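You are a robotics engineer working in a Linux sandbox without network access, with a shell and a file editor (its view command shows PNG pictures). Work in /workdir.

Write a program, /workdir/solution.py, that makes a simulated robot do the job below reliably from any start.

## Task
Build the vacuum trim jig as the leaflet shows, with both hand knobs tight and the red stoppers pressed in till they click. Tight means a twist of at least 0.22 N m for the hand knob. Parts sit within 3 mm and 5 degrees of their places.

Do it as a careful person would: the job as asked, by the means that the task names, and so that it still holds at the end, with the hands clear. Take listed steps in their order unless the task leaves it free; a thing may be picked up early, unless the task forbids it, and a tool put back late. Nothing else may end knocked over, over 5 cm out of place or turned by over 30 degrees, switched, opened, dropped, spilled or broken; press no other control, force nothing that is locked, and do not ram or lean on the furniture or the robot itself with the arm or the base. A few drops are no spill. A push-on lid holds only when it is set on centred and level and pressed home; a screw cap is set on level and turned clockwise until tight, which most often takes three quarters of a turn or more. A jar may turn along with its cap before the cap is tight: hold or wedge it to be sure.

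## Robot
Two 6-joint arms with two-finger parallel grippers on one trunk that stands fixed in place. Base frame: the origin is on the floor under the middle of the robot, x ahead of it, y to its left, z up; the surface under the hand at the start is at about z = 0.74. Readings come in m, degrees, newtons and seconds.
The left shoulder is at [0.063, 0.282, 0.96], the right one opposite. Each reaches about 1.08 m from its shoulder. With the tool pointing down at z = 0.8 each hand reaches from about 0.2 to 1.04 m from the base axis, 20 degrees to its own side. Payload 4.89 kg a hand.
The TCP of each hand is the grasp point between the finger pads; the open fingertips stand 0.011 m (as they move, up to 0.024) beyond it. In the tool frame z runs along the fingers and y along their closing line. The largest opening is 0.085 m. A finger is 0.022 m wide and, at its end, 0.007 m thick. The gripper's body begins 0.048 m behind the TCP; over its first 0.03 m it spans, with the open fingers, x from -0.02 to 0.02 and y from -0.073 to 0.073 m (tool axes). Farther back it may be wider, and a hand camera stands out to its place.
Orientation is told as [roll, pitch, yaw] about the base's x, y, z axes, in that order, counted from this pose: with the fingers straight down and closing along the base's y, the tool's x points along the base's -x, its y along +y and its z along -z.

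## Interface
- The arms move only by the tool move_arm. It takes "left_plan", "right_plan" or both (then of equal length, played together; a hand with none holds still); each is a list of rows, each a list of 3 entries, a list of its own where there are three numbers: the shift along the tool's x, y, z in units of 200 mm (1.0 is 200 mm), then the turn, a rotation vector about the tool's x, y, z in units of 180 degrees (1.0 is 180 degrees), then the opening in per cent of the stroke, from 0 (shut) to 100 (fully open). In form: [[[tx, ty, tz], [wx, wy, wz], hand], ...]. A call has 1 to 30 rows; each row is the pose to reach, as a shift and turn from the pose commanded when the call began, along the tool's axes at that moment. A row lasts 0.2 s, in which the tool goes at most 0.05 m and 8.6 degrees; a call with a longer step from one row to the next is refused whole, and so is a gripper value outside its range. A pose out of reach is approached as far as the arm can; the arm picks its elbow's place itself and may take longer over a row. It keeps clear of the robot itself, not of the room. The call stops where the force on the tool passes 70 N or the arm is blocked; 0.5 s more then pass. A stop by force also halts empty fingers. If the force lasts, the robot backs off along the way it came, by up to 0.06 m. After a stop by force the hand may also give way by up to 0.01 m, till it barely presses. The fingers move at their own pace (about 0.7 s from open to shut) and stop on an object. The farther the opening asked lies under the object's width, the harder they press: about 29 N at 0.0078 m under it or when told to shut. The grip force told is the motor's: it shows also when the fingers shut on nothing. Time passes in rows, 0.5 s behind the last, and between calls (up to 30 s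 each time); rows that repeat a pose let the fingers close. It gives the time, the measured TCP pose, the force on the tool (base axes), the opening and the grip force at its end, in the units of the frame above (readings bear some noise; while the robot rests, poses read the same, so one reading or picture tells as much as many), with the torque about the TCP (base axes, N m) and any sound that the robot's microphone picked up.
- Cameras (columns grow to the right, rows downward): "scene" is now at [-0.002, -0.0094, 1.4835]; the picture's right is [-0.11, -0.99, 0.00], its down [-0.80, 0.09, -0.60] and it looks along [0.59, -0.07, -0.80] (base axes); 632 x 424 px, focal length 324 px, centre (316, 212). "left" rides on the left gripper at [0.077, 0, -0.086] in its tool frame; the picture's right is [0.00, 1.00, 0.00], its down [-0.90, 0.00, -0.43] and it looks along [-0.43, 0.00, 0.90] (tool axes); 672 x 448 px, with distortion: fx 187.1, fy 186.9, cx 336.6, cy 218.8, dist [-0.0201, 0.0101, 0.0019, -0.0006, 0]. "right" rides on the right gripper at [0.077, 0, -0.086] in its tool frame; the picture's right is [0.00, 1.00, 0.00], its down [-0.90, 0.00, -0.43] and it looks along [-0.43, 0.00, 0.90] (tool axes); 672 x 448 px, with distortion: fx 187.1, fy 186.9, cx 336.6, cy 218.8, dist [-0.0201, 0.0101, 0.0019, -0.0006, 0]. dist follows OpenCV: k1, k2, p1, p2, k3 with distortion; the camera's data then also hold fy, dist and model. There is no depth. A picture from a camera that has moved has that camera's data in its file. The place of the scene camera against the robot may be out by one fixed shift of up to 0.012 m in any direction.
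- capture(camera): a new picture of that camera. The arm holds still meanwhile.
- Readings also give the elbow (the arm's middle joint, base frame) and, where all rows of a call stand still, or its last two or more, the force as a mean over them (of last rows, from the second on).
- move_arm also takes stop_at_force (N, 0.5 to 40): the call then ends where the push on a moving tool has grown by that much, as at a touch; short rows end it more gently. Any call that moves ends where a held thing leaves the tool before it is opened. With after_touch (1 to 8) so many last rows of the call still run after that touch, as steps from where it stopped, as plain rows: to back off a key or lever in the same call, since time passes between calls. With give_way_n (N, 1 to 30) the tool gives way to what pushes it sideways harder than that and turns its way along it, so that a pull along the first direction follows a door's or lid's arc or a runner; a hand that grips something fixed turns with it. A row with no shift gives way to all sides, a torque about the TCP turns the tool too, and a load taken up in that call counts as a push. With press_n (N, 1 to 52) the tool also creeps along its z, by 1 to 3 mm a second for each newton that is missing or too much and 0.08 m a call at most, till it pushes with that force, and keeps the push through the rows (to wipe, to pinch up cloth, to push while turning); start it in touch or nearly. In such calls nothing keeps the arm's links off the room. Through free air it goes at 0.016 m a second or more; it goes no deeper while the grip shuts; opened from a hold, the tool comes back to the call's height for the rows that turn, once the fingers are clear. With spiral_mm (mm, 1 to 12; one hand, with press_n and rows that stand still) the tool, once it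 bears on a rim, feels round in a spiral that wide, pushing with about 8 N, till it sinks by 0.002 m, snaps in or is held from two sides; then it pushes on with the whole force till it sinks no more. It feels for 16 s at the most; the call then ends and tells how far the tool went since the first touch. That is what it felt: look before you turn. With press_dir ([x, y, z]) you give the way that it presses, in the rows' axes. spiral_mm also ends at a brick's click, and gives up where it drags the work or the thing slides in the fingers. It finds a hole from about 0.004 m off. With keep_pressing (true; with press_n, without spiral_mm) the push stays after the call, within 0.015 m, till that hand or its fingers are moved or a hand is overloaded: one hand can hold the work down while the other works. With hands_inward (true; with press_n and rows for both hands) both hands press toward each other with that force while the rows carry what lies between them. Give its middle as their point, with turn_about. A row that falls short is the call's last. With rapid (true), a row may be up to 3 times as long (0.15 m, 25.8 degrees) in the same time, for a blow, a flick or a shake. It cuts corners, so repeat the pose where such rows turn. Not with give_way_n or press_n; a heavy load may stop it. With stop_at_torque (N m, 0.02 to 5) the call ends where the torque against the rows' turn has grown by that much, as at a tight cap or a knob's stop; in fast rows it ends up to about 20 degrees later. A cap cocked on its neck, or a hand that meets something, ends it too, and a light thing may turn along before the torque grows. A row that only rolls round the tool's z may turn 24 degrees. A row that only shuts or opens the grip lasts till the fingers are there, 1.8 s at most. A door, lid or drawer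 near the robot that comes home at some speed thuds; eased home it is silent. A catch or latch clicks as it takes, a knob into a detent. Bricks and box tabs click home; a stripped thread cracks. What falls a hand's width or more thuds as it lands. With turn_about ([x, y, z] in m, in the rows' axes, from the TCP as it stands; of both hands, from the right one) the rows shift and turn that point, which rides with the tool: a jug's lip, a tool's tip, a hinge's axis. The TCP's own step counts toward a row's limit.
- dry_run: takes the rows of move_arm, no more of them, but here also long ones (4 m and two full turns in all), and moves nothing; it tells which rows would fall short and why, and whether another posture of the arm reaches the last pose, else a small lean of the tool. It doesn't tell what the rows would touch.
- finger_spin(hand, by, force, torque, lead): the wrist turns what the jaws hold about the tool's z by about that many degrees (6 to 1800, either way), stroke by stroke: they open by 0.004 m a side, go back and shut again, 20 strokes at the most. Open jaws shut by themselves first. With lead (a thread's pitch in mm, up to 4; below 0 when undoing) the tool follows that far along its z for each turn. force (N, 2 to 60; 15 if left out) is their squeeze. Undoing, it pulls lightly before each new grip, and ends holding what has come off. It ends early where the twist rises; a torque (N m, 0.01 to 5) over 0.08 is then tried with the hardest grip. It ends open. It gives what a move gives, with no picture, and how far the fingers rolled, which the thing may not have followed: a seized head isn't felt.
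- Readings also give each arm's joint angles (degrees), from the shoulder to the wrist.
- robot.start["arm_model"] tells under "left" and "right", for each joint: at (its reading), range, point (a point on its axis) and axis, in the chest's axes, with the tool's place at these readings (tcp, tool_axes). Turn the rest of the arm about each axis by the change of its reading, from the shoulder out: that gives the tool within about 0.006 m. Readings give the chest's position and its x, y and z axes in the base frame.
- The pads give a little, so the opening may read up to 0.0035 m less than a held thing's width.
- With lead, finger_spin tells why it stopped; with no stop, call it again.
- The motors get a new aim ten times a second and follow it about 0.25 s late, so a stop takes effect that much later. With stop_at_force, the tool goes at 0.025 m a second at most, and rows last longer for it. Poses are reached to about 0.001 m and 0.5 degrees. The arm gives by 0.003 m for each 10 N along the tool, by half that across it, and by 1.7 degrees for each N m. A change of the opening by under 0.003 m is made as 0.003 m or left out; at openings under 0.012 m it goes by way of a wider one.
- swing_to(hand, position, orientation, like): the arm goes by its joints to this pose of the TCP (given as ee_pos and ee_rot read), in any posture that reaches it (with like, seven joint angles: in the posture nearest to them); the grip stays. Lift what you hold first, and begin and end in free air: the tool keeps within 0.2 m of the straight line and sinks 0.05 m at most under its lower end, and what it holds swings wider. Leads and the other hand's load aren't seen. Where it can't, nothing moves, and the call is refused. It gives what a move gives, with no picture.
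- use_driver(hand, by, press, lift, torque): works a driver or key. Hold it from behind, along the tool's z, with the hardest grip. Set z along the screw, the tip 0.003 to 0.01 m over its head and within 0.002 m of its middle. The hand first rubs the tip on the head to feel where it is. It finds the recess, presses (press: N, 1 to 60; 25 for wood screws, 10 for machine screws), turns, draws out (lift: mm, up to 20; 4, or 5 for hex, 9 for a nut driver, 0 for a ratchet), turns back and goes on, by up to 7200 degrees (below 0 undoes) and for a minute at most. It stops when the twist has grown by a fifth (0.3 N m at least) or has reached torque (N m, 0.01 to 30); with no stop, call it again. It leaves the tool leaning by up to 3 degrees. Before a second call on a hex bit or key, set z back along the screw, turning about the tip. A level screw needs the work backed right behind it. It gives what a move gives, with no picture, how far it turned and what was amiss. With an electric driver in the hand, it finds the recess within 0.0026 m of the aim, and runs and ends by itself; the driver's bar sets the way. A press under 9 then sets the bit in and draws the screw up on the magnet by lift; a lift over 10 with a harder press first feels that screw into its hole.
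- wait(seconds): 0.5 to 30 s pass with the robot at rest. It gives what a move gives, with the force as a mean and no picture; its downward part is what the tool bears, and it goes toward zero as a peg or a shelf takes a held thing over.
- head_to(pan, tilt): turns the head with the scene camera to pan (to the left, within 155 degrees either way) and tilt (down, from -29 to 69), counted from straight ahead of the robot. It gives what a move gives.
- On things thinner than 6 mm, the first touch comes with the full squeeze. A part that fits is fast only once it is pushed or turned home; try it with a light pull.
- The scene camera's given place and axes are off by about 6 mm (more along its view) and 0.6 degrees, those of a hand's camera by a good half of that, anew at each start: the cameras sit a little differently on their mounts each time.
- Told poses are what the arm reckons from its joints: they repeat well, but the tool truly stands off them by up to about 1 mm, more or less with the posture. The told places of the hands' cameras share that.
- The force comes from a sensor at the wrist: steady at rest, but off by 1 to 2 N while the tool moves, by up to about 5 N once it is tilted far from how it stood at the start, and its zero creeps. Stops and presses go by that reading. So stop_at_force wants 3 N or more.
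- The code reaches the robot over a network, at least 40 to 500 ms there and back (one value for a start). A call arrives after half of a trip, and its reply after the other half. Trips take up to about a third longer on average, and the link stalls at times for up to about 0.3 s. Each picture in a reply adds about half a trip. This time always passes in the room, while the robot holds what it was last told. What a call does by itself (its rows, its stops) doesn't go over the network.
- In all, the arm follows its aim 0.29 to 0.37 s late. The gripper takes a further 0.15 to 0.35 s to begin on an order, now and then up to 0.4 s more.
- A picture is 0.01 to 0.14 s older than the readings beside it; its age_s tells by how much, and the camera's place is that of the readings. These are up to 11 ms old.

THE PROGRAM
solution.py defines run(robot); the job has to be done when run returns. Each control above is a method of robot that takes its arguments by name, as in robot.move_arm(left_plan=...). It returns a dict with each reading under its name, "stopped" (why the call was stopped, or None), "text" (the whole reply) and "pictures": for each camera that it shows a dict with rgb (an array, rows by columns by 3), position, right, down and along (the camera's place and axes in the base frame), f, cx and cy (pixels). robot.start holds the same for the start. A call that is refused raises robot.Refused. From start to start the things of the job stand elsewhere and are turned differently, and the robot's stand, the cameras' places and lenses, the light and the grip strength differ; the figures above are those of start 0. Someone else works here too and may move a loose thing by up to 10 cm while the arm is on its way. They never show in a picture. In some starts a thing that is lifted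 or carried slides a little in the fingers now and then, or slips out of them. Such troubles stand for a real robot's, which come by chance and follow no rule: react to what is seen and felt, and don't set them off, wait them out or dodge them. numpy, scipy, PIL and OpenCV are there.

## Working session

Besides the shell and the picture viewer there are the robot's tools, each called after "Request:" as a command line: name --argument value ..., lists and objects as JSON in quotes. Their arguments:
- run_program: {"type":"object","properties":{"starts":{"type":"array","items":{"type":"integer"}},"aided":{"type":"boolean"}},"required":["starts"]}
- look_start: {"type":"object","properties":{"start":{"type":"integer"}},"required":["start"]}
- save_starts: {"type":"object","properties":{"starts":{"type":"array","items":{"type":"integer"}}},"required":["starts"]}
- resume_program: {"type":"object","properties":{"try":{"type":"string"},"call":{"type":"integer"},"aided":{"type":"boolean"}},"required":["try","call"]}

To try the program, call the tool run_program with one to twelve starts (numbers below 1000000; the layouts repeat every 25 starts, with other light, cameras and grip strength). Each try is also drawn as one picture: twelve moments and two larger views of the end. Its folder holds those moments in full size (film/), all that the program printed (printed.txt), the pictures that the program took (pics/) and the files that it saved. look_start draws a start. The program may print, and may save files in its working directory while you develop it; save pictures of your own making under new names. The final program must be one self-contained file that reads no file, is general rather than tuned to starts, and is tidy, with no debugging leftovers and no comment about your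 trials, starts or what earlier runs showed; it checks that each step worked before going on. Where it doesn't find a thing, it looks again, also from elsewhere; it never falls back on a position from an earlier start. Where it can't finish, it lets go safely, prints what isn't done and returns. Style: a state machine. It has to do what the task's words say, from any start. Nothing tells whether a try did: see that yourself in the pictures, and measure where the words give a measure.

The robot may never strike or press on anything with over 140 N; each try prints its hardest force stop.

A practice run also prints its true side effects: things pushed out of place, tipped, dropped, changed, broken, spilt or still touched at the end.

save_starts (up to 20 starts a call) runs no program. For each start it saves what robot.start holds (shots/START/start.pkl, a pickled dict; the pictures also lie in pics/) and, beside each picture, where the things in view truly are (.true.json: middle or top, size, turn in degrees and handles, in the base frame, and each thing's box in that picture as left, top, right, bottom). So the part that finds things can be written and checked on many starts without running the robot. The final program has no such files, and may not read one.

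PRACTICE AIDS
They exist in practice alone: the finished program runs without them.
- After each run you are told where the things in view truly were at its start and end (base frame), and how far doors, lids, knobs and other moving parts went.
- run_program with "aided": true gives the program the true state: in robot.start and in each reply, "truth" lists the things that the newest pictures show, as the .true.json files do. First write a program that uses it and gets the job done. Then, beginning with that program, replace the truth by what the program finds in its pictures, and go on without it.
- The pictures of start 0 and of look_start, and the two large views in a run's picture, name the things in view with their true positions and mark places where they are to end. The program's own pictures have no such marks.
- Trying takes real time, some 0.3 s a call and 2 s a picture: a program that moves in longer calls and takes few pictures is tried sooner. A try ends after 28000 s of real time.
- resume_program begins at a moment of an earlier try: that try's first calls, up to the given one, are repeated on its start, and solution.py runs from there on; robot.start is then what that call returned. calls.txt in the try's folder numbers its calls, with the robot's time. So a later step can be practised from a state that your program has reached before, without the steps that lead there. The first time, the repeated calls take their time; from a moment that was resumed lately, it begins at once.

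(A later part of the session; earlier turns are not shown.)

```bash
cd /workdir; ls; wc -l src/*.py; cat tools/build.sh; cat src/j_job.py
```

```text
__pycache__
pics
runs
shots
solution.py
src
start0
tools
view
   151 src/a_kin.py
   197 src/b_shape.py
   161 src/c_parts.py
    45 src/d_hand.py
   361 src/e_view.py
   123 src/f_find.py
   233 src/g_small.py
   224 src/h_plan.py
   167 src/i_arm.py
   405 src/j_job.py
    33 src/x1.py
    86 src/x2.py
    30 src/x3.py
    20 src/x4.py
    17 src/x5.py
    14 src/x6.py
    29 src/xlib.py
    39 src/xrig.py
    59 src/y_dev.py
  2394 total
#!/bin/bash
cd /workdir
if [ "$1" = final ]; then cat src/[a-w]_*.py | grep -v '#D$' > solution.py; else cat src/[a-w]_*.py src/y_dev.py $@ > solution.py; fi
python -m py_compile solution.py && wc -l solution.py


# ---------------------------------------------------------------- the job

class Step:
    """A step of the leaflet: a kind of part and its seats on the base (x, y, z in mm, and yaw).

    The part meets its guides when it is entry mm over its seat, and may be let go up to drop mm over it.
    It meets them at the points that lie span from its middle, and its hosts are the parts that guide it.
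    """

    def __init__(self, kind, seats, entry, drop=0, span=(0, 0), hosts=()):
        self.kind, self.entry, self.drop, self.hosts = kind, entry * MM, drop * MM, hosts
        self.seats = [flat_pose(x * MM, y * MM, z * MM, yaw) for x, y, z, yaw in seats]
        self.guides = np.outer((-MM, MM), (*span, 0))


def pair(x, y, z):
    return [(-x, y, z, 0), (x, y, z, 0)]


LEAFLET = [Step('ball', pair(153, -66, 11), 14, 9), Step('bushing', pair(153, 66, 9.5), 15.5, 6),
           Step('long wall', [(0, 52, 17, 180), (0, -52, 17, 0)], 8, 2, (130, 0)),
           Step('hose wall', [(115, 0, 25, 0)], 55, 0, (0, 48), ['long wall']),
           Step('baffle', [(0, 0, 25, 0)], 55, 0, (0, 48), ['long wall']),
           Step('plain wall', [(-115, 0, 25, 0)], 55, 0, (0, 48), ['long wall']),
           Step('gasket', [(0, 0, 80, 0)], 33, 13, (80, 0)), Step('nest', [(0, 0, 84, 0)], 29, 0, (80, 0)),
           Step('ring', pair(80, 0, 96), 17, 12), Step('knob', pair(80, 0, 106), 7),
           Step('dowel', pair(28, 0, 100), 12, 3, hosts=['nest']), Step('stopper', pair(62, -32, 87), 9, 6, hosts=['nest']),
           Step('crown', [(0, 0, 112, 0)], 22, 0, (28, 0), ['dowel'])]
PARTS = [step.kind for step in LEAFLET for _ in step.seats]
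PITCH, TIGHT = 0.00125, 0.32    # the studs' thread, and the twist in N m that a knob is given
IN_HAND = spread((0.002, 0.0003, 0.002), (0.7, 5, 0.5))
IN_SEAT = spread((0.001, 0.001, 0.0003), (0.2, 0.2, 0.5))
TRIAL_OFFSETS = [(0, 0)] * 3 + [(reach * np.cos(a), reach * np.sin(a)) for reach in (0.0006, 0.0012)
                                for a in np.radians((0, 180, 90, 270, 45, 225, 135, 315))]
SEEN_ANEW = spread((0.005, 0.005, 0.0005), (0.06, 0.06, 2))


class Job:
    """The state machine: each state is a method that returns the next one, or None at the end."""

    def __init__(self, robot):
        self.robot, self.arms = robot, [Arm(robot, hand) for hand in HANDS]
        self.base = self.bench = self.scene = self.backdrop = None
        self.fixtures, self.loose, self.built, self.views, self.seats = [], [], [], [], {}
        self.open_seats = [(step, seat) for step in LEAFLET for seat in step.seats]
        self.arm = self.step = self.part = self.transfer = self.seat_taken = None

    def run(self, state):
        while state:
            checkpoint(self, state)  #D
            state = state()

    # ---- what is where

    def things(self, but=None):
        return [thing for thing in self.built + self.fixtures + self.loose if thing is not but]

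    def obstacles(self, but=None):
        return self.things(but) + [self.backdrop]

    def region(self, half, front, back):
        return Region(self.bench, (-half, half), (front, back))

    # ---- moving

    def take_over(self, arm):
        """Makes an arm the working one; the other goes out of its way."""
        if self.arm not in (None, arm):
            self.arm.travel(self.arm.home, self.obstacles())
        self.arm = arm

    def go(self, goal):
        return self.arm.travel(goal, self.obstacles(self.arm.load))

    def look_at(self, point, height, slant, arms=None, **wishes):
        """A new view of a point by a hand camera, in a list that is empty if there is no place for one."""
        ways = [(*arm.viewpoint(point, height, slant, self.obstacles(arm.load), **wishes), arm) for arm in arms or self.arms]
        _, tool, arm = min(ways, key=lambda way: way[0] + 1.2 * (way[2] is not self.arm))
        if tool is None:
            return []
        self.take_over(arm)
        return [] if self.go(tool) else [arm.look()]

    def nearest_arm(self, point):
        return min(self.arms, key=lambda arm: np.linalg.norm((point - arm.kinematics.shoulder)[:2]))

    # ---- states: getting to know the bench

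    def find_base(self):
        for arm in self.arms:
            arm.travel(arm.home, [])
        zone = Region(pose(TABLE * UP), (0.25, 1.15), (-0.85, 0.85))
        for head in (None, (0, 50), (25, 45), (-25, 45)):
            if head:
                self.robot.head_to(pan=head[0], tilt=head[1])
            self.scene = View(self.robot.capture(camera='scene')['pictures']['scene'], Camera())
            self.scene.camera.balance([self.scene], zone.points(0.02).reshape(-1, 3))
            guesses = find_flat([self.scene], ['base'], np.eye(4), 0.025, zone, 3, [])
            if guesses and guesses[0][0].borne_out:
                self.base = guesses[0][1]
                self.built = [self.base]
                self.set_bench()
                return self.calibrate_cameras
        return self.give_up('the base was not found')

    def set_bench(self):
        """The bench's frame lies under the base, with its front towards the robot."""
        self.bench = self.base.pose @ flat_pose(0, 0, 0, 180 * (self.base.pose[0, 1] < 0))
        self.backdrop = Thing('backdrop', self.bench)
        self.fixtures = [find_leaflet(self.scene, self.bench)]

    def calibrate_cameras(self):
        self.arms = [arm for arm in self.arms if np.linalg.norm((self.base.middle - arm.kinematics.shoulder)[:2]) < 0.97]
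        self.views, rough = [], self.base.pose
        for arm in self.arms:
            self.take_over(arm)
            views = []
            for x, spin in ((0, 0), (0.1, 120), (0, 60), (0, -60), (-0.1, -120)):
                views += self.look_at(apply(self.bench, (x, -0.03, 0)), TABLE + 0.16, 6, [arm], spins=[spin])
            arm.camera.balance(views, self.region(0.45, -0.26, 0.2).points(0.02).reshape(-1, 3))
            guesses = find_flat(views[:1], ['base'], np.eye(4), 0.025, self.region(0.28, -0.2, 0.2), 2, [])
            if not guesses:
                return self.give_up('the hand camera does not see the base')
            calibrate(views, [guesses[0][1]], (20, 15, 11, 8, 6, 4, 3, 2, 1.4, 1.4))
            turns = [Thing('base', guesses[0][1].pose @ flat_pose(0, 0, 0, yaw)) for yaw in (0, 180)]
            self.base.pose = max(turns, key=lambda thing: Rating(views, thing).evidence).pose
            note('mount', (inverse(CAMERA_MOUNT) @ arm.camera.mount)[:3, 3] * 1e3, 'base', self.base.pose[:3, 3] * 1e3, yaw_of(self.base.pose), Rating(views, self.base).edges)  #D
            if arm is self.arms[0]:
                self.scene.tool = min((thing.pose for thing in turns), key=lambda T: gap(T, rough)[1]) @ inverse(rough) @ self.scene.tool
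                self.set_bench()
            self.views += views
            points = [apply(self.bench, (x, y, 0)) for k, x in enumerate(np.linspace(-0.39, 0.39, 7))
                      for y in (-0.2, -0.04, 0.13)[::(-1) ** k]]
            for point in points:
                if self.nearest_arm(point) is arm:
                    self.views += self.look_at(point, TABLE + 0.15, 6, [arm])
        return self.sort_out

    def sort_out(self):
        large = find_large(self.views, ['rack'] + PARTS, self.things(), self.region(0.62, -0.32, 0.34))
        self.fixtures += [thing for thing in large if thing.kind == 'rack']
        self.fixtures += [Thing('rest', shifted(thing.pose, -0.014 * UP)) for thing in large if thing.kind == 'gasket']
        self.loose = [thing for thing in large if thing.kind != 'rack']
        self.loose += find_small(self.views, [kind for kind in PARTS if kind in SMALL], self.things(), self.region(0.52, -0.275, 0.25))
        for t in self.loose: note('found', t.kind, apply(inverse(self.bench), t.middle) * 1e3, 'tilt %.0f' % angle_between(t.pose[:3, 2], UP))  #D
        keep('survey', self.views, self.things())  #D
        self.views = []
        return self.choose

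    # ---- states: one part after another

    def choose(self):
        if not self.open_seats:
            return None
        self.step = self.open_seats[0][0]
        mine = [thing for thing in self.loose if thing.kind == self.step.kind]
        if not mine:
            return self.give_up(f'no {self.step.kind} was found')
        self.part = mine[0]
        return self.inspect if self.part.kind in SMALL else self.plan

    def inspect(self):
        part, views = self.part, []
        for _ in range(2 if part.pose[2, 2] > 0.999 else 3):
            views += self.look_at(part.middle, part.middle[2] + 0.06, 20, earlier=views)
        others = self.things(part)
        guess = settled([view.discounting(others) for view in views], Thing(part.kind, part.pose.copy()), others)
        note('inspect', part.kind, 'moved %.1f %.1f' % (gap(part.pose, guess.thing.pose)[0] * 1e3, angle_between(part.pose[:3, 2], guess.thing.pose[:3, 2])), 'worth %.0f edges %.2f colour %.2f' % (guess.worth, guess.rating.edges, guess.rating.colour))  #D
        part.pose = guess.thing.pose
        return self.plan

    def plan(self):
        part, step, obstacles = self.part, self.step, self.obstacles(self.part)
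        screwed = part.kind == 'knob'
        drops = np.arange({'gasket': 0.004, 'long wall': 0.002}.get(part.kind, 0), step.drop + 1e-4, 0.003)
        ends = [(seat, drop, T) for mine, seat in self.open_seats if mine is step for drop in drops
                for T in symmetric(part.kind, shifted(self.base.pose @ seat, drop * UP), screwed) if T[2, 2] > 0]
        source = Stop(face_grasps(part.kind), symmetric(part.kind, part.pose), 0, self.arms, obstacles)
        target = Stop(face_grasps(part.kind), np.array([end[2] for end in ends]), [150 * end[1] for end in ends],
                      self.arms, obstacles, screwed)
        self.transfer = Transfer(source, target)
        self.seat_taken, self.drop, _ = ends[self.transfer.choice]
        cost, region = self.transfer.cost, self.region(0.42, -0.225, 0.2)
        if cost > 7:
            leg, whole = relay_transfer(part.kind, source, target, self.arms, obstacles, region)
            if whole < cost:
                self.transfer, self.seat_taken, cost = leg, None, whole
        if cost > 14 and part.kind in SMALL:
            leg = pinch_transfer(part, self.arms, obstacles, region)
            if leg and leg.cost + 10 < cost:
                self.transfer, self.seat_taken, cost = leg, None, leg.cost
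        way = self.transfer
        note('plan', part.kind, way.arm.hand, 'cost %.1f' % cost, 'tilts %.0f %.0f' % tuple(angle_between((T @ way.grasp)[:3, 2], -UP) for T in (way.start, way.end)), 'w', way.grasps.width, 'seat', None if self.seat_taken is None else self.seat_taken[:3, 3] * 1e3, 'drop', self.drop)  #D
        if not np.isfinite(cost):
            return self.give_up(f'the hand finds no way to take the {part.kind}')
        part.pose = way.start
        return self.fetch

    def widest_opening(self, tool, width):
        """The widest opening round a part that keeps the fingers clear of its neighbours."""
        for space in np.arange(WIDEST_GAP, LEAST_GAP, -0.001):
            if hand_room(self.arm, *hand_hull(width, width + 2 * space), tool[None], self.obstacles(self.part))[0] > 0.002:
                return width + 2 * space
        return width + 2 * LEAST_GAP

    def fetch(self):
        part, way, arm = self.part, self.transfer, self.transfer.arm
        self.take_over(arm)
        arm.opening = STROKE
        self.go(backed_off(part.pose @ way.grasp, 0.045))
        view, before = arm.look(), part.pose
        refine([view], [part], spread((0.003, 0.003, 1e-5), (0.001, 0.001, 3)), NEAR, self.things(part))
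        rating = Rating([view], part, self.things(part))
        note('fetch', part.kind, 'moved %.1f %.1f' % (gap(before, part.pose)[0] * 1e3, gap(before, part.pose)[1]), 'edges %.2f colour %.2f' % (rating.edges, rating.colour))  #D
        keep('fetch', [view], self.things())  #D
        tool = part.pose @ way.grasp
        arm.grip(self.widest_opening(tool, way.grasps.width))
        arm.move(backed_off(tool, 0.03))
        if arm.feel(tool, SLOW, 6):
            return self.give_up('blocked')
        arm.grip(0)
        note('gripped %.1f for %.1f' % (arm.width * 1e3, way.grasps.width * 1e3), arm.reading[arm.hand + '_grip_force'])  #D
        if not -0.004 < arm.width - way.grasps.width < 0.002:
            return self.give_up('missed')
        arm.load, arm.hold = part, pose((inverse(arm.tool) @ tool)[:3, 3] * (1, 0, 1)) @ inverse(way.grasp)
        arm.move(shifted(arm.aim, 0.03 * UP))
        self.check_hold(arm.look())
        return self.set_aside if self.seat_taken is None else self.seat

    def check_hold(self, view):
        arm, part = self.arm, self.part
        refine([view], [part], IN_HAND, NEAR, self.things(part), view.tool[:3, :3])
        rating = Rating([view], part, self.things(part))
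        note('hold', (inverse(view.tool) @ part.pose - arm.hold)[:3, 3] * 1e3, np.degrees(rotvec((inverse(view.tool) @ part.pose)[:3, :3] @ arm.hold[:3, :3].T)), 'edges %.2f colour %.2f' % (rating.edges, rating.colour))  #D
        arm.hold = inverse(view.tool) @ part.pose
        keep('hold', [view], self.things())  #D

    def tool_for(self, goal, height):
        """The tool's pose that holds the part at a height over a goal, with the least turn from how it is held."""
        arm, T = self.arm, self.arm.aim @ self.arm.hold
        R = aligning(T[:3, 2], goal[:3, 2]) @ T[:3, :3] if self.part.kind in ROUND + ('knob',) else \
            min(symmetric(self.part.kind, goal), key=lambda S: gap(S, T)[1])[:3, :3]
        return pose(goal[:3, 3] + height * goal[:3, 2], R) @ inverse(arm.hold)

    def sight_jig(self, view):
        """Follows the jig; gives its pose as this view shows it, which takes in the arm's own error here."""
        group = [Thing(thing.kind, thing.pose) for thing in self.built]
        refine([view], group, SEEN_ANEW, WIDE, self.fixtures + self.loose)
        seen = group[0].pose
        D = inverse(self.base.pose) @ seen; note('base seen', D[:3, 3] * 1e3, np.degrees(rotvec(D[:3, :3])), 'edges %.2f' % Rating([view], group[0], group[1:] + self.fixtures + self.loose).edges)  #D
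        change = flat_pose(*seen[:2, 3], TABLE, yaw_of(seen)) @ inverse(self.base.pose)
        for thing in self.built:
            thing.pose = change @ thing.pose
        return seen

    def sight_seat(self, view):
        """The pose that the part is to take, going by the base and by the parts that guide it."""
        seen = self.sight_jig(view)
        jig = flat_pose(*seen[:3, 3], yaw_of(seen))
        goal = flat_pose(*apply(seen, self.seat_taken[:3, 3]), yaw_of(seen @ self.seat_taken))
        planned, actual = [], []
        for host in self.built:
            if host.kind in self.step.hosts:
                meant = jig @ self.seats[host]
                found = Thing(host.kind, seen @ inverse(self.base.pose) @ host.pose)
                refine([view], [found], IN_SEAT, NEAR, self.things(host), found.pose[:3, :3])
                guide = np.clip(apply(inverse(meant), goal[:3, 3] + self.step.entry * UP),
                                host.shape.corners.min(0), host.shape.corners.max(0))
                planned.append(apply(meant, guide)[:2])
                actual.append(apply(found.pose, guide)[:2])
                note('  host', host.kind, (actual[-1] - planned[-1]) @ jig[:2, :2] * 1e3, 'edges %.2f' % Rating([view], found, self.things(host)).edges)  #D
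        if planned:
            lines = [complex(*(points[-1] - points[0])) for points in (actual, planned)]
            goal = twisted(goal, np.r_[np.mean(actual, 0) - np.mean(planned, 0), 0, 0, 0,
                                       np.angle(lines[0] * lines[1].conjugate())], goal[:3, 3])
        return goal

    def height_over(self, goal):
        """How far the highest point of the part's foot stands over its seat."""
        corners = self.part.corners
        foot = corners[(corners - self.part.middle) @ self.part.pose[:3, 2] * np.sign(self.part.pose[2, 2])
                       < -self.part.shape.middle[2] + 0.001]
        return foot[:, 2].max() - goal[2, 3]

    def seat(self):
        self.go(shifted(self.transfer.end, (self.step.entry - self.drop + 0.012) * UP) @ inverse(self.arm.hold))
        self.offsets = list(TRIAL_OFFSETS)
        return self.aim

    def aim(self):
        arm, part, step = self.arm, self.part, self.step
        view = arm.look()
        self.check_hold(view)
        self.goal = self.sight_seat(view)
        if not self.offsets:
            return self.give_up(f'the {part.kind} does not go in')
        tool = self.tool_for(shifted(self.goal, self.goal[:3, :2] @ self.offsets.pop(0)), step.entry + 0.002)
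        arm.settle(tool, step.guides + (part.pose[2, 2] < 0) * 2 * part.shape.middle)
        return self.thread if part.kind == 'knob' else self.insert

    def withdraw(self):
        note('RETRY', self.part.kind)  #D
        way = self.goal[2, 3] + self.step.entry + 0.008 - self.part.corners[:, 2].min()
        self.arm.move(shifted(self.arm.aim, way * UP), SLOW)
        return self.aim

    def stroke(self, degrees, pace, **options):
        """Turns the hand about the stud, clockwise, and follows the thread down."""
        shares = np.linspace(0, 1, int(np.ceil(abs(degrees) / pace)) + 1)[1:]
        return self.arm.play([shifted(turned_about(self.arm.aim, self.goal[:3, 3], -share * degrees),
                                      -share * degrees / 360 * PITCH * UP) for share in shares], **options)

    def thread(self):
        arm = self.arm
        free = arm.force[2]
        arm.lower(0.007, CREEP, 4)
        note('touch', (inverse(self.goal) @ self.part.pose)[:3, 3] * 1e3)  #D
        self.regrip = arm.aim
        self.stroke(180, 8, press_n=5, press_dir=(-arm.aim[2, :3]).tolist())
        down = arm.aim
        arm.play([shifted(down, 0.004 * UP)] * 2)
        note('pull', arm.force[2] - free)  #D
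        if arm.force[2] - free < -2.5:
            arm.play([shifted(down, 0.001 * UP)])
            self.strokes = 1
            return self.tighten
        arm.move(shifted(arm.aim, 0.006 * UP))
        self.stroke(-180, 8)
        return self.withdraw

    def tighten(self):
        """A half turn from a new grip; when the twist rises, small steps till the knob is tight."""
        arm = self.arm
        start = shifted(self.regrip, -self.strokes * PITCH / 2 * UP)
        arm.load = None
        arm.grip(KNOB_SWING)
        back = np.degrees(rotvec(start[:3, :3] @ arm.aim[:3, :3].T)[2]) % 360
        arm.play([turned_about(arm.aim, self.goal[:3, 3], share * back) for share in np.arange(1, 9) / 9] + [start], rapid=True)
        zero = arm.torque[2]
        arm.grip(0)
        self.strokes += 1
        self.stroke(180, 8, stop_at_torque=0.16)
        note('stroke', self.strokes, 'twist %.2f' % (arm.torque[2] - zero), arm.force)  #D
        for _ in range(16):
            if not 0.13 < arm.torque[2] - zero < TIGHT:
                break
            self.stroke(5, 5)
            note('twist %.2f' % (arm.torque[2] - zero), arm.force)  #D
        if arm.torque[2] - zero >= TIGHT:
            self.part.pose = pose(self.goal[:3, 3], aligning((arm.tool @ arm.hold)[:3, 2], UP) @ (arm.tool @ arm.hold)[:3, :3])
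            return self.release
        return self.tighten if self.strokes < 16 else self.give_up('a knob does not get tight')

    def insert(self):
        arm, part, step, goal = self.arm, self.part, self.step, self.goal
        rep = lambda tag: note(tag, 'part off', (inverse(goal) @ part.pose)[:3, 3] * 1e3, np.degrees(rotvec((inverse(goal) @ part.pose)[:3, :3])), 'F', arm.force, 'T', arm.torque)  #D
        rep('over')  #D
        stopped = arm.lower(self.height_over(goal) - max(step.entry - 0.004, self.drop), CREEP, 4)
        rep('entered')  #D
        if self.height_over(goal) < step.entry - 0.001:
            arm.lower(part.pose[2, 3] - goal[2, 3] - self.drop, (0.003, 1), 8)
            rep('home')  #D
            self.check_hold(arm.look())
            note('height %.1f' % (self.height_over(goal) * 1e3))  #D
            if self.height_over(goal) < step.entry - 0.002:
                return self.release
        return self.withdraw

    def release(self):
        arm, part = self.arm, self.part
        arm.grip(self.widest_opening(arm.tool, self.transfer.grasps.width))
        arm.load = None
        arm.move(backed_off(arm.aim, 0.045))
        arm.grip(STROKE)
        return self.choose if self.seat_taken is None else self.verify

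    def verify(self):
        arm, part = self.arm, self.part
        view = arm.look()
        goal = self.sight_seat(view)
        part.pose = self.tool_for(goal, 0) @ arm.hold
        refine([view], [part], spread(0.002, 1), NEAR, self.things(part))
        rating = Rating([view], part, self.things(part))
        note('SEATED', part.kind, (inverse(goal) @ part.pose)[:3, 3] * 1e3, np.degrees(rotvec((inverse(goal) @ part.pose)[:3, :3])), 'edges %.2f colour %.2f' % (rating.edges, rating.colour))  #D
        keep('seated', [view], self.things())  #D
        if not rating.borne_out:
            return self.give_up(f'the {part.kind} is not in its seat')
        part.pose = self.tool_for(self.base.pose @ self.seat_taken, 0) @ arm.hold
        self.loose.remove(part)
        self.built.append(part)
        self.seats[part] = inverse(self.base.pose) @ part.pose
        self.open_seats = [entry for entry in self.open_seats if entry[1] is not self.seat_taken]
        return self.choose

    def set_aside(self):
        arm = self.arm
        tool = self.transfer.end @ inverse(arm.hold)
        self.go(shifted(tool, 0.02 * UP))
        arm.feel(shifted(tool, -0.001 * UP), (0.003, 1), 4)
        return self.release

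    def give_up(self, why):
        print('Not done:', why)
```

```bash
cd /workdir; cat src/a_kin.py src/b_shape.py src/c_parts.py src/d_hand.py
```

```text
from copy import copy
from functools import cache, cached_property
from itertools import pairwise, product

import numpy as np
import cv2
from scipy import ndimage, sparse
from scipy.optimize import linear_sum_assignment
from scipy.spatial.transform import Rotation

TABLE = 0.74
UP = np.array([0.0, 0.0, 1.0])
HANDS = ('left', 'right')


# ---------------------------------------------------------------- poses

def turn(axis, degrees):
    """Rotation matrix about 'x', 'y' or 'z'."""
    c, s = np.cos(np.radians(degrees)), np.sin(np.radians(degrees))
    return np.array({'x': [[1, 0, 0], [0, c, -s], [0, s, c]],
                     'y': [[c, 0, s], [0, 1, 0], [-s, 0, c]],
                     'z': [[c, -s, 0], [s, c, 0], [0, 0, 1]]}[axis], float)


def pose(p=(0, 0, 0), R=None):
    T = np.eye(4)
    T[:3, 3] = p
    if R is not None:
        T[:3, :3] = R
    return T


def flat_pose(x, y, z, yaw):
    return pose((x, y, z), turn('z', yaw))


def inverse(T):
    return np.linalg.inv(T)


def apply(T, points):
    return np.asarray(points, float) @ T[:3, :3].T + T[:3, 3]


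def shifted(T, step):
    return pose(T[:3, 3] + step, T[:3, :3])


def turned_about(T, point, degrees):
    """A pose turned about the upright axis through a point."""
    return flat_pose(*point, degrees) @ pose(-point) @ T


def rotvec(R):
    return cv2.Rodrigues(np.ascontiguousarray(R))[0].ravel()


def from_rotvec(w):
    return cv2.Rodrigues(np.asarray(w, float))[0]


def unit(v):
    v = np.asarray(v, float)
    return v / np.maximum(np.linalg.norm(v, axis=-1, keepdims=True), 1e-12)


def angle_between(a, b):
    return np.degrees(np.arccos(np.clip(np.dot(unit(a), unit(b)), -1, 1)))


def aligning(a, b):
    """The least rotation that takes direction a to direction b."""
    axis = np.cross(a, b)
    if np.linalg.norm(axis) < 1e-9:
        return np.eye(3) if np.dot(a, b) > 0 else turn('x', 180)
    return from_rotvec(unit(axis) * np.radians(angle_between(a, b)))


def yaw_of(T):
    return np.degrees(np.arctan2(T[1, 0], T[0, 0]))


def wrap(degrees):
    return (degrees + 180) % 360 - 180


def gap(A, B):
    """Distance (m) and angle (degrees) between two poses."""
    return (np.linalg.norm(A[:3, 3] - B[:3, 3]),
            np.degrees(np.linalg.norm(rotvec(A[:3, :3].T @ B[:3, :3]))))


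# ---------------------------------------------------------------- arm geometry

FINGERS_DOWN = np.diag([-1.0, 1.0, -1.0])
UPPER_ARM, FOREARM, WRIST_SIDE, WRIST_LINK, HAND_LENGTH = 0.425, 0.3922, 0.134, 0.100, 0.242
CAMERA_MOUNT = pose((0.077, 0, -0.086), turn('y', -25.46) @ turn('z', 90))


class Kinematics:
    """One arm, described by its stance: pan, radius, height, pitch, roll and spin of the tool."""

    def __init__(self, hand, start):
        chest = pose(start['chest position'], np.array(start['chest axes']).T)
        self.shoulder = apply(chest, start['arm_model'][hand]['point'][0])
        self.side = 1 if hand == 'left' else -1

    def stance(self, T):
        """The stance of one pose, or of each of many."""
        tcp = T[..., :3, 3] - self.shoulder
        wrist = tcp - HAND_LENGTH * T[..., :3, 2]
        span = np.maximum(np.hypot(wrist[..., 0], wrist[..., 1]), WRIST_SIDE)
        pan = np.arctan2(wrist[..., 1], wrist[..., 0]) + self.side * np.arcsin(WRIST_SIDE / span)
        c, s = np.cos(pan)[..., None], np.sin(pan)[..., None]
        M = T[..., :3, :3] @ FINGERS_DOWN
        ahead, aside = c * M[..., 0, :] + s * M[..., 1, :], c * M[..., 1, :] - s * M[..., 0, :]
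        angles = np.degrees([np.arctan2(ahead[..., 2], M[..., 2, 2]), -np.arcsin(np.clip(aside[..., 2], -1, 1)),
                             np.arctan2(aside[..., 0], aside[..., 1])])
        return np.stack([np.degrees(pan), c[..., 0] * tcp[..., 0] + s[..., 0] * tcp[..., 1], T[..., 2, 3], *angles], -1)

    def tool(self, stance):
        pan, radius, height, pitch, roll, spin = stance
        M = turn('y', pitch) @ turn('x', roll) @ turn('z', spin) @ FINGERS_DOWN
        local = (radius, HAND_LENGTH * M[1, 2] - self.side * WRIST_SIDE, height - self.shoulder[2])
        return pose(self.shoulder + turn('z', pan) @ local, turn('z', pan) @ M)

    def wrist_root(self, stance):
        """Where the forearm ends, in the arm's plane: radius and height from the shoulder."""
        pitch, roll = np.radians(stance[..., 3]), np.radians(stance[..., 4])
        drop = HAND_LENGTH * np.cos(roll)
        return (stance[..., 1] + drop * np.sin(pitch) - WRIST_LINK * np.cos(pitch),
                stance[..., 2] - self.shoulder[2] + drop * np.cos(pitch) + WRIST_LINK * np.sin(pitch))

    def slack(self, stance):
        """How much farther the arm could stretch; below zero where it can't take the stance, or would meet the robot."""
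        radius, height = self.wrist_root(stance)
        within = (np.abs(stance[..., [0, 3, 4, 5]] - (0, 6, 0, 0)) <= (150, 56, 66, 168)).all(-1)
        within &= (radius > 0.09) & (np.hypot(radius, height) > 0.168 + 0.07 * np.sin(np.radians(stance[..., 3])) ** 2)
        within &= (stance[..., 1] > 0.12) & (-self.side * stance[..., 0] < np.minimum(54, 2 + 90 * stance[..., 1]))
        return np.where(within, UPPER_ARM + FOREARM - 0.005 - np.hypot(radius, height), -1.0)

    def reaches(self, T):
        return self.slack(self.stance(T)) >= 0

    def wrist_joints(self, stance):
        """The middles of the wrist's first two housings, for many stances."""
        radius, height = self.wrist_root(stance)
        c, s = np.cos(np.radians(stance[:, 0])), np.sin(np.radians(stance[:, 0]))
        return [self.shoulder + np.c_[c * radius - s * aside, s * radius + c * aside, height]
                for aside in (0, -self.side * WRIST_SIDE)]


# ---------------------------------------------------------------- shapes

MM = 0.001
SIDES = np.array([[np.cos(a), np.sin(a), 0] for a in np.arange(8) * np.pi / 8] + [[0, 0, 1]])
ALONG_X = pose(R=turn('y', 90))


def rounded(length, width, corner=0.0):
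    """Outline of a rectangle with round corners; with equal sizes and half of them as corner, a circle."""
    points = []
    for k, (sx, sy) in enumerate(((1, 1), (-1, 1), (-1, -1), (1, -1))):
        for a in np.radians(90 * k + np.linspace(0, 90, 13 if corner else 1)):
            points.append((sx * (length / 2 - corner) + corner * np.cos(a),
                           sy * (width / 2 - corner) + corner * np.sin(a)))
    return np.array(points + points[:1])


def circle(diameter):
    return rounded(diameter, diameter, diameter / 2)


def resample(line, spacing):
    """Evenly spaced points along a line, the directions there, and the length that each stands for."""
    run = np.r_[0, np.cumsum(np.linalg.norm(np.diff(line, axis=0), axis=1))]
    count = max(int(round(run[-1] / spacing)), 1)
    marks = (np.arange(count) + 0.5) * run[-1] / count
    before, points, after = (np.stack([np.interp(marks + shift, run, c) for c in line.T], 1)
                             for shift in (-0.2, 0, 0.2))
    return points, unit(after - before), np.full(count, run[-1] / count)


def crossing(solid, origins, rays):
    """Where rays enter and leave a convex solid, in units of their length."""
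    normals, low, high = solid
    origins, rays = (np.asarray(v, np.float32) for v in np.broadcast_arrays(origins, rays))
    start, rate = (normals @ v.reshape(-1, 3).T for v in (origins, rays))
    rate[rate == 0] = 1e-9
    a, b = (low - start) / rate, (high - start) / rate
    return np.minimum(a, b).max(0).reshape(rays.shape[:-1]), np.maximum(a, b).min(0).reshape(rays.shape[:-1])


class Hull:
    """Convex pieces, each bounded along the same directions, for telling how far apart two bodies are."""

    def __init__(self, pieces, normals):
        size = max(map(len, pieces))
        self.corners = np.float32([np.resize(piece, (size, 3)) for piece in pieces]).transpose(1, 0, 2)
        self.normals = np.float32(normals)
        extent = self.corners @ self.normals.T
        self.low, self.high = extent.min(0), extent.max(0)

    def beyond(self, other, poses):
        """How far each piece of another hull, at each of the poses, lies outside each piece of this one."""
        poses = np.float32(poses)
        normals = self.normals @ poses[:, :3].transpose(2, 1, 0)
        extent = (other.corners.reshape(-1, 3) @ normals[:3].reshape(3, -1)).reshape(*other.corners.shape[:2], -1, len(poses))
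        low, high = extent.min(0) + normals[3], extent.max(0) + normals[3]
        return np.maximum(low - self.high[:, None, :, None], self.low[:, None, :, None] - high).max(2)

    def distance(self, other, poses):
        """For each piece of another hull and each of its poses: at least how far it is from this hull."""
        return np.maximum(self.beyond(other, poses), other.beyond(self, inverse(poses)).transpose(1, 0, 2)).min(0)


class Shape:
    """Convex solids, with the edges and the coloured faces that a camera sees of them. Built in mm."""

    def __init__(self, spacing):
        self.spacing = spacing
        self.solids = []
        self.edges = np.zeros((0, 7))      # point, direction, length
        self.barrels = np.zeros((0, 8))    # point on the axis, axis, radius, length
        self.balls = []                    # middle, radius
        self.faces = np.zeros((0, 7))      # point, normal, area
        self.colours = np.zeros(0, object)
        self.pieces = []                   # corners of each solid
        self.prints = []                   # outlines of printed areas

    def line(self, points, frame=np.eye(4), spacing=None):
        at, along, length = resample(np.array(points, float), spacing or self.spacing)
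        self.edges = np.r_[self.edges, np.c_[apply(frame, at * MM), along @ frame[:3, :3].T, length * MM]]

    def loop(self, outline, z, at=(0, 0), frame=np.eye(4)):
        spacing = min(self.spacing, np.ptp(outline, axis=0).max() / 4)
        self.line(np.c_[outline + at, np.full(len(outline), z)], frame, spacing)

    def paint(self, outline, z, colour, at=(0, 0), frame=np.eye(4)):
        """Draws an outline on a face and gives what it encloses another colour, or none."""
        self.loop(outline, z, at, frame)
        local = apply(inverse(frame), self.faces[:, :3]) / MM
        contour = (outline + at).astype(np.float32)
        inside = [abs(p[2] - z) < 0.1 and cv2.pointPolygonTest(contour, tuple(p[:2]), False) > 0 for p in local]
        self.colours[inside] = colour

    def solid(self, outline, low, high, at=(0, 0), frame=np.eye(4)):
        corners = np.concatenate([np.c_[outline + at, np.full(len(outline), z)] for z in (low, high)])
        corners = apply(frame, corners * MM)
        normals = SIDES @ frame[:3, :3].T
        extent = normals @ corners.T
        bounds = extent.min(1, keepdims=True) + 0.3 * MM, extent.max(1, keepdims=True) - 0.3 * MM
        self.solids.append([np.float32(a) for a in (normals, *bounds)])
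        self.pieces.append(corners[::3] if len(outline) > 5 else corners)

    def skin(self, outline, low, high, colour, at=(0, 0), frame=np.eye(4)):
        step = self.spacing * 1.5
        across = [resample(np.array([[a], [b]]), step) for a, b in zip(outline.min(0), outline.max(0))]
        contour = outline.astype(np.float32)
        area = across[0][2][0] * across[1][2][0]
        rows = [(x, y, z, 0, 0, side, area) for x in across[0][0][:, 0] for y in across[1][0][:, 0]
                if cv2.pointPolygonTest(contour, (x, y), False) > 0 for z, side in ((low, -1), (high, 1))]
        levels, _, heights = resample(np.array([[low], [high]], float), step)
        rows += [(*p, z, d[1], -d[0], 0, length * heights[0])
                 for p, d, length in zip(*resample(outline, step)) for z in levels[:, 0]]
        rows = np.array(rows)
        rows[:, :2] += at
        faces = np.c_[apply(frame, rows[:, :3] * MM), rows[:, 3:6] @ frame[:3, :3].T, rows[:, 6] * MM * MM]
        self.faces = np.r_[self.faces, faces]
        self.colours = np.r_[self.colours, np.full(len(faces), colour, object)]

    def block(self, length, width, low, high, colour, corner=0.0, at=(0, 0), frame=np.eye(4)):
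        outline = rounded(length, width, corner)
        self.solid(outline, low, high, at, frame)
        self.skin(outline, low, high, colour, at, frame)
        self.loop(outline, low, at, frame)
        self.loop(outline, high, at, frame)
        for x, y in {(sx * (length / 2 - corner) + at[0], sy * (width / 2 - corner) + at[1])
                     for sx in (-1, 1) for sy in (-1, 1)}:
            upright = np.array([(x, y, low), (x, y, high)], float)
            if corner:
                points, along, lengths = resample(upright, self.spacing)
                self.barrels = np.r_[self.barrels, np.c_[apply(frame, points * MM), along @ frame[:3, :3].T,
                                                         np.full(len(points), corner * MM), lengths * MM]]
            else:
                self.line(upright, frame)

    def rod(self, diameter, low, high, colour, at=(0, 0), frame=np.eye(4)):
        self.block(diameter, diameter, low, high, colour, diameter / 2, at, frame)

    def ball(self, diameter, z, colour):
        self.solid(circle(0.85 * diameter), z - 0.35 * diameter, z + 0.35 * diameter)
        self.skin(circle(0.85 * diameter), z - 0.4 * diameter, z + 0.4 * diameter, colour)
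        self.balls.append((np.array([0, 0, z * MM]), diameter / 2 * MM))
        self.pieces[-1] = np.r_[self.pieces[-1], [[0, 0, (z + diameter / 2) * MM]]]

    @cached_property
    def corners(self):
        return np.concatenate(self.pieces)

    @cached_property
    def hull(self):
        return Hull(self.pieces, np.unique(np.concatenate([solid[0] for solid in self.solids]).round(5), axis=0))

    @cached_property
    def middle(self):
        return (self.corners.min(0) + self.corners.max(0)) / 2

    @cached_property
    def radius(self):
        return np.linalg.norm(self.corners - self.middle, axis=1).max()

    def hides(self, points, eye):
        """Whether the solids lie between the points and the eye."""
        hidden = np.zeros(np.broadcast_shapes(points.shape, eye.shape)[:-1], bool)
        for solid in self.solids:
            enter, leave = crossing(solid, points, eye - points)
            hidden |= (enter < leave) & (leave > 0) & (enter < 1)
        return hidden

    def outline(self, eyes):
        """For each eye: the points of all edges, their directions and their lengths, zero where hidden."""
        eyes = eyes[:, None]
        groups = [(self.edges[:, :3], self.edges[:, 3:6], self.edges[:, 6])]
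        middle, axis, radius = self.barrels[:, :3], self.barrels[:, 3:6], self.barrels[:, 6:7]
        sideways = np.cross(axis, eyes - middle)
        sine = np.minimum(radius / np.maximum(np.linalg.norm(sideways, axis=-1, keepdims=True), 1e-9), 1)
        sideways = unit(sideways)
        for sign in (-1, 1):
            outward = sine * np.cross(sideways, axis) + sign * np.sqrt(1 - sine ** 2) * sideways
            groups.append((middle + radius * outward, axis, self.barrels[:, 7] * (sine[..., 0] < 1)))
        for middle, radius in self.balls:
            sight = unit(eyes - middle)
            first = unit(np.cross(sight, (0.31, 0.17, 0.93)))
            angles = np.arange(20)[:, None] * np.pi / 10
            outward = np.cos(angles) * first + np.sin(angles) * np.cross(sight, first)
            groups.append((middle + radius * outward, np.cross(sight, outward), np.full(20, radius * np.pi / 10)))
        points, along, length = (
            np.concatenate([np.broadcast_to(group[k], (len(eyes), group[2].shape[-1], *tail)) for group in groups], 1)
            for k, tail in enumerate(((3,), (3,), ())))
        return points, along, length * ~self.hides(points, eyes)

    def showing(self, eyes):
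        """For each eye: the area that each face point shows to it."""
        points, eyes = self.faces[:, :3], eyes[:, None]
        facing = np.maximum((unit(eyes - points) * self.faces[:, 3:6]).sum(-1), 0)
        return facing * self.faces[:, 6] * self.colours.astype(bool) * ~self.hides(points, eyes)


# ---------------------------------------------------------------- the parts

def base_shape():
    shape = Shape(4.0)
    shape.block(350, 190, 3, 25, 'wood', corner=6)
    shape.paint(rounded(160.3, 20), 25, 'yellow', (0, -79))
    shape.prints.append(np.c_[rounded(76, 18) + (0, -79), np.full(5, 25)] * MM)
    for side in (-1, 1):
        shape.paint(rounded(261.2, 17), 25, None, (0, 52 * side))
        shape.paint(circle(16.5), 25, None, (153 * side, 66))
        shape.paint(circle(8.5), 25, None, (153 * side, -66))
        shape.rod(7.7, 30, 112.5, None, (80 * side, 0))
    return shape


def rack_shape():
    shape = Shape(4.0)
    shape.block(340, 90, 0, 19, 'board', corner=5)
    for y in (-24, 24):
        for x, diameter in ((-140, 11.6), (-84, 9.6), (84, 12.7), (140, 17.8)):
            shape.paint(circle(diameter), 19, None, (x, y))
        for x in (-28, 28):
            shape.rod(6, 19, 25, None, (x, y))
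    return shape


def rest_shape():
    shape = Shape(4.0)
    shape.block(80, 16, 0, 4, 'wood')
    for x in (-45, 45):
        shape.block(10, 120, 0, 14, 'wood', at=(x, 0))
    return shape


def leaflet_shape():
    shape = Shape(8.0)
    page = pose((0, -0.0965, 0.002), turn('x', 62))
    shape.block(420, 297, -3, 0, 'white', at=(0, 148.5), frame=page)
    shape.prints.append(apply(page, np.c_[rounded(460, 320) + (0, 155), np.zeros(5)] * MM))
    shape.solid(rounded(420, 100), 0, 160, (0, 47))
    return shape


def backdrop_shape():
    """What the hands keep out of: the back of the bench, where other things stand, and the wall behind it."""
    shape = Shape(8.0)
    shape.solid(rounded(1600, 200), 0, 50, (0, 365))
    shape.solid(rounded(1600, 200), 0, 190, (0, 390))
    shape.solid(rounded(1600, 200), 0, 900, (0, 500))
    return shape


def long_wall_shape():
    shape = Shape(3.0)
    shape.solid(rounded(260, 11), 0, 63, (0, -2.5))
    shape.skin(rounded(260, 16), 0, 63, 'brown')
    top = [(-130, -8), (-130, 8)]
    for x in (-115, 0, 115):
        top += [(x - 8, 8), (x - 8, 3), (x + 8, 3), (x + 8, 8)]
    top += [(130, 8), (130, -8), (-130, -8)]
    for a, b in zip(top, top[1:]):
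        if a[1] == b[1] == 8:
            shape.solid(rounded(b[0] - a[0], 10), 0, 63, ((a[0] + b[0]) / 2, 3))
        if a[1] != 3:
            shape.line([(*a, 0), (*a, 63)])
        for z in (0, 63):
            shape.line([(*a, z), (*b, z)], spacing=2.0 if np.hypot(*np.subtract(a, b)) < 20 else 4.0)
    return shape


def cross_wall_shape(holes=False, nipple=False):
    shape = Shape(3.0)
    shape.block(15, 97, 0, 55, 'wood')
    if holes:
        for x in (-7.5, 7.5):
            for y in (-22, 22):
                shape.paint(circle(24), x, None, (-24.5, y), ALONG_X)
    if nipple:
        shape.paint(circle(7.5), -7.5, None, (-27, 0), ALONG_X)
        shape.rod(17.5, 7.5, 12, 'brass', (-27, 0), ALONG_X)
        shape.rod(11.5, 12, 29.3, 'brass', (-27, 0), ALONG_X)
    return shape


def gasket_shape():
    shape = Shape(4.0)
    shape.skin(rounded(260, 120), 0, 4, 'green')
    for z in (0, 4):
        shape.loop(rounded(260, 120), z)
        shape.paint(rounded(132, 88), z, None)
        for side in (-1, 1):
            shape.paint(rounded(13, 88), z, None, (100.5 * side, 0))
    for side in (-1, 1):
        for z in (0, 4):
            shape.paint(circle(9.6), z, None, (80 * side, 0))
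        shape.solid(rounded(260, 16), 0, 4, (0, 52 * side))
        shape.solid(rounded(28, 100), 0, 4, (80 * side, 0))
        shape.solid(rounded(23, 100), 0, 4, (118.5 * side, 0))
    return shape


def nest_shape():
    shape = Shape(4.0)
    shape.block(270, 128, 0, 12, 'black', corner=10)
    shape.block(96, 42, 12, 28, 'black', corner=10)
    shape.paint(rounded(250.8, 110.8, 15.9), 12, None)
    shape.paint(rounded(245.2, 105.2, 13.1), 12, 'black')
    for side in (-1, 1):
        shape.paint(circle(9.9), 12, None, (80 * side, 0))
        shape.paint(circle(12), 12, None, (62 * side, -32))
        shape.paint(circle(10.5), 28, None, (28 * side, 0))
    return shape


def crown_shape():
    shape = Shape(2.5)
    shape.block(96, 42, 0, 22, 'yellow', corner=10)
    shape.paint(rounded(84.3, 30.3, 9.5), 22, None)
    shape.paint(rounded(79.7, 25.7, 7.2), 22, 'yellow')
    for side in (-1, 1):
        for z in (0, 22):
            shape.paint(circle(11), z, None, (28 * side, 0))
    return shape


def turned_shape(colour, steps, bore=None):
    """A round part from its steps, each a diameter and the height of its top."""
    shape, low = Shape(1.8), 0
    for diameter, high in steps:
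        shape.rod(diameter, low, high, colour)
        low = high
    for z in (0, low) if bore else ():
        shape.paint(circle(bore), z, None)
    return shape


def ball_shape():
    shape = turned_shape('steel', [(7.5, 14), (15.5, 24), (6, 28.5)])
    shape.ball(12, 34, 'steel')
    return shape


def knob_shape():
    shape = Shape(2.2)
    shape.rod(18, 0, 2, 'brass')
    shape.paint(circle(8), 0, None)
    shape.rod(19.6, 2, 14, 'black')
    shape.block(44, 12, 14.3, 29.7, 'black', corner=3)
    return shape


SHAPES = {'base': base_shape(), 'rack': rack_shape(), 'rest': rest_shape(), 'leaflet': leaflet_shape(),
          'backdrop': backdrop_shape(), 'long wall': long_wall_shape(),
          'plain wall': cross_wall_shape(), 'baffle': cross_wall_shape(holes=True),
          'hose wall': cross_wall_shape(nipple=True), 'gasket': gasket_shape(), 'nest': nest_shape(),
          'crown': crown_shape(), 'ball': ball_shape(), 'knob': knob_shape(),
          'bushing': turned_shape('brass', [(15.6, 15.5), (24, 24)], bore=9.3),
          'stopper': turned_shape('red', [(10.6, 9), (17.6, 21)]),
          'ring': turned_shape('steel', [(22, 10)], bore=8.6), 'dowel': turned_shape('steel', [(9.2, 34)])}


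# ---------------------------------------------------------------- the hand's own shape

def fingertip(width):
    """How far the fingertips stand beyond the TCP at an opening."""
    return np.sqrt(0.0605 ** 2 - (width / 2 - 0.0051) ** 2) - 0.0362


def finger_prisms(width):
    """Pad, backing and linkage of the finger on the +y side: outlines in y and z, and half widths in x (mm)."""
    inner, tip = width / 2 / MM, fingertip(width) / MM
    knee = np.interp(inner, (0, 24, 43), (56, 64, 61)), np.interp(inner, (0, 24, 43), (-61, -73, -86))
    return [([(inner, tip), (inner + 7, tip), (inner + 7, tip - 38), (inner, tip - 38)], 11),
            ([(inner + 7, tip - 5), (inner + 13, tip - 6), (inner + 13, tip - 38), (inner + 7, tip - 38)], 8),
            ([(inner + 2, tip - 37), (inner + 15, tip - 37), (inner + 29, tip - 44), (inner + 29, tip - 54),
              (inner + 2, tip - 54)], 16),
            ([(inner + 29, tip - 46), (knee[0] + 8, knee[1] + 2), (knee[0] + 4, knee[1] - 7),
              (knee[0] - 9, knee[1] - 3), (inner + 17, tip - 50)], 19),
            ([(inner + 2, tip - 48), (inner + 15, tip - 52), (22, -82), (6, -80)], 19.5)]


def prism(outline, half, offset=0.0):
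    """Corners of a prism over an outline in the tool's y and z, from sizes in mm."""
    return np.concatenate([np.c_[np.full(len(outline), offset + x), outline] for x in (-half, half)]) * MM


def finger_hulls(width):
    """The convex pieces of both fingers and the palm, in the tool's frame."""
    hulls = [prism(np.array(outline) * (side, 1), half) for outline, half in finger_prisms(width) for side in (-1, 1)]
    return hulls + [np.r_[prism([(-19, -47), (19, -47)], 12), prism([(-38, -75), (38, -75), (38, -97), (-38, -97)], 19)]]


@cache
def hand_hull(narrow, wide):
    """The hand as its fingers go from one opening to another, and the room that each of its pieces wants."""
    pieces = [np.r_[a, b] for a, b in zip(finger_hulls(narrow), finger_hulls(wide))]
    pieces += [np.concatenate([np.c_[circle(78)[::5], np.full(11, z)] for z in (-93, -300)]) * MM,
               prism(rounded(42, 100) + (0, -136), 14, -42), prism(rounded(52, 34) + (0, -100), 16, 83),
               prism(rounded(36, 40) + (0, -125), 25, 55)]
    wanted = np.array([0, 0, 0.3, 0.3, 2, 2, 3, 3, 2, 2, 3, 8, 6, 6, 8]) * MM
    return Hull(pieces, np.concatenate([np.roll(SIDES[1:8], k, 1) for k in range(3)])), wanted[:, None]


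WRIST_HOUSING = Hull([0.068 * np.concatenate([np.roll(sign * SIDES[:8], k, 1) for k in range(3) for sign in (-1, 1)])], SIDES)
```

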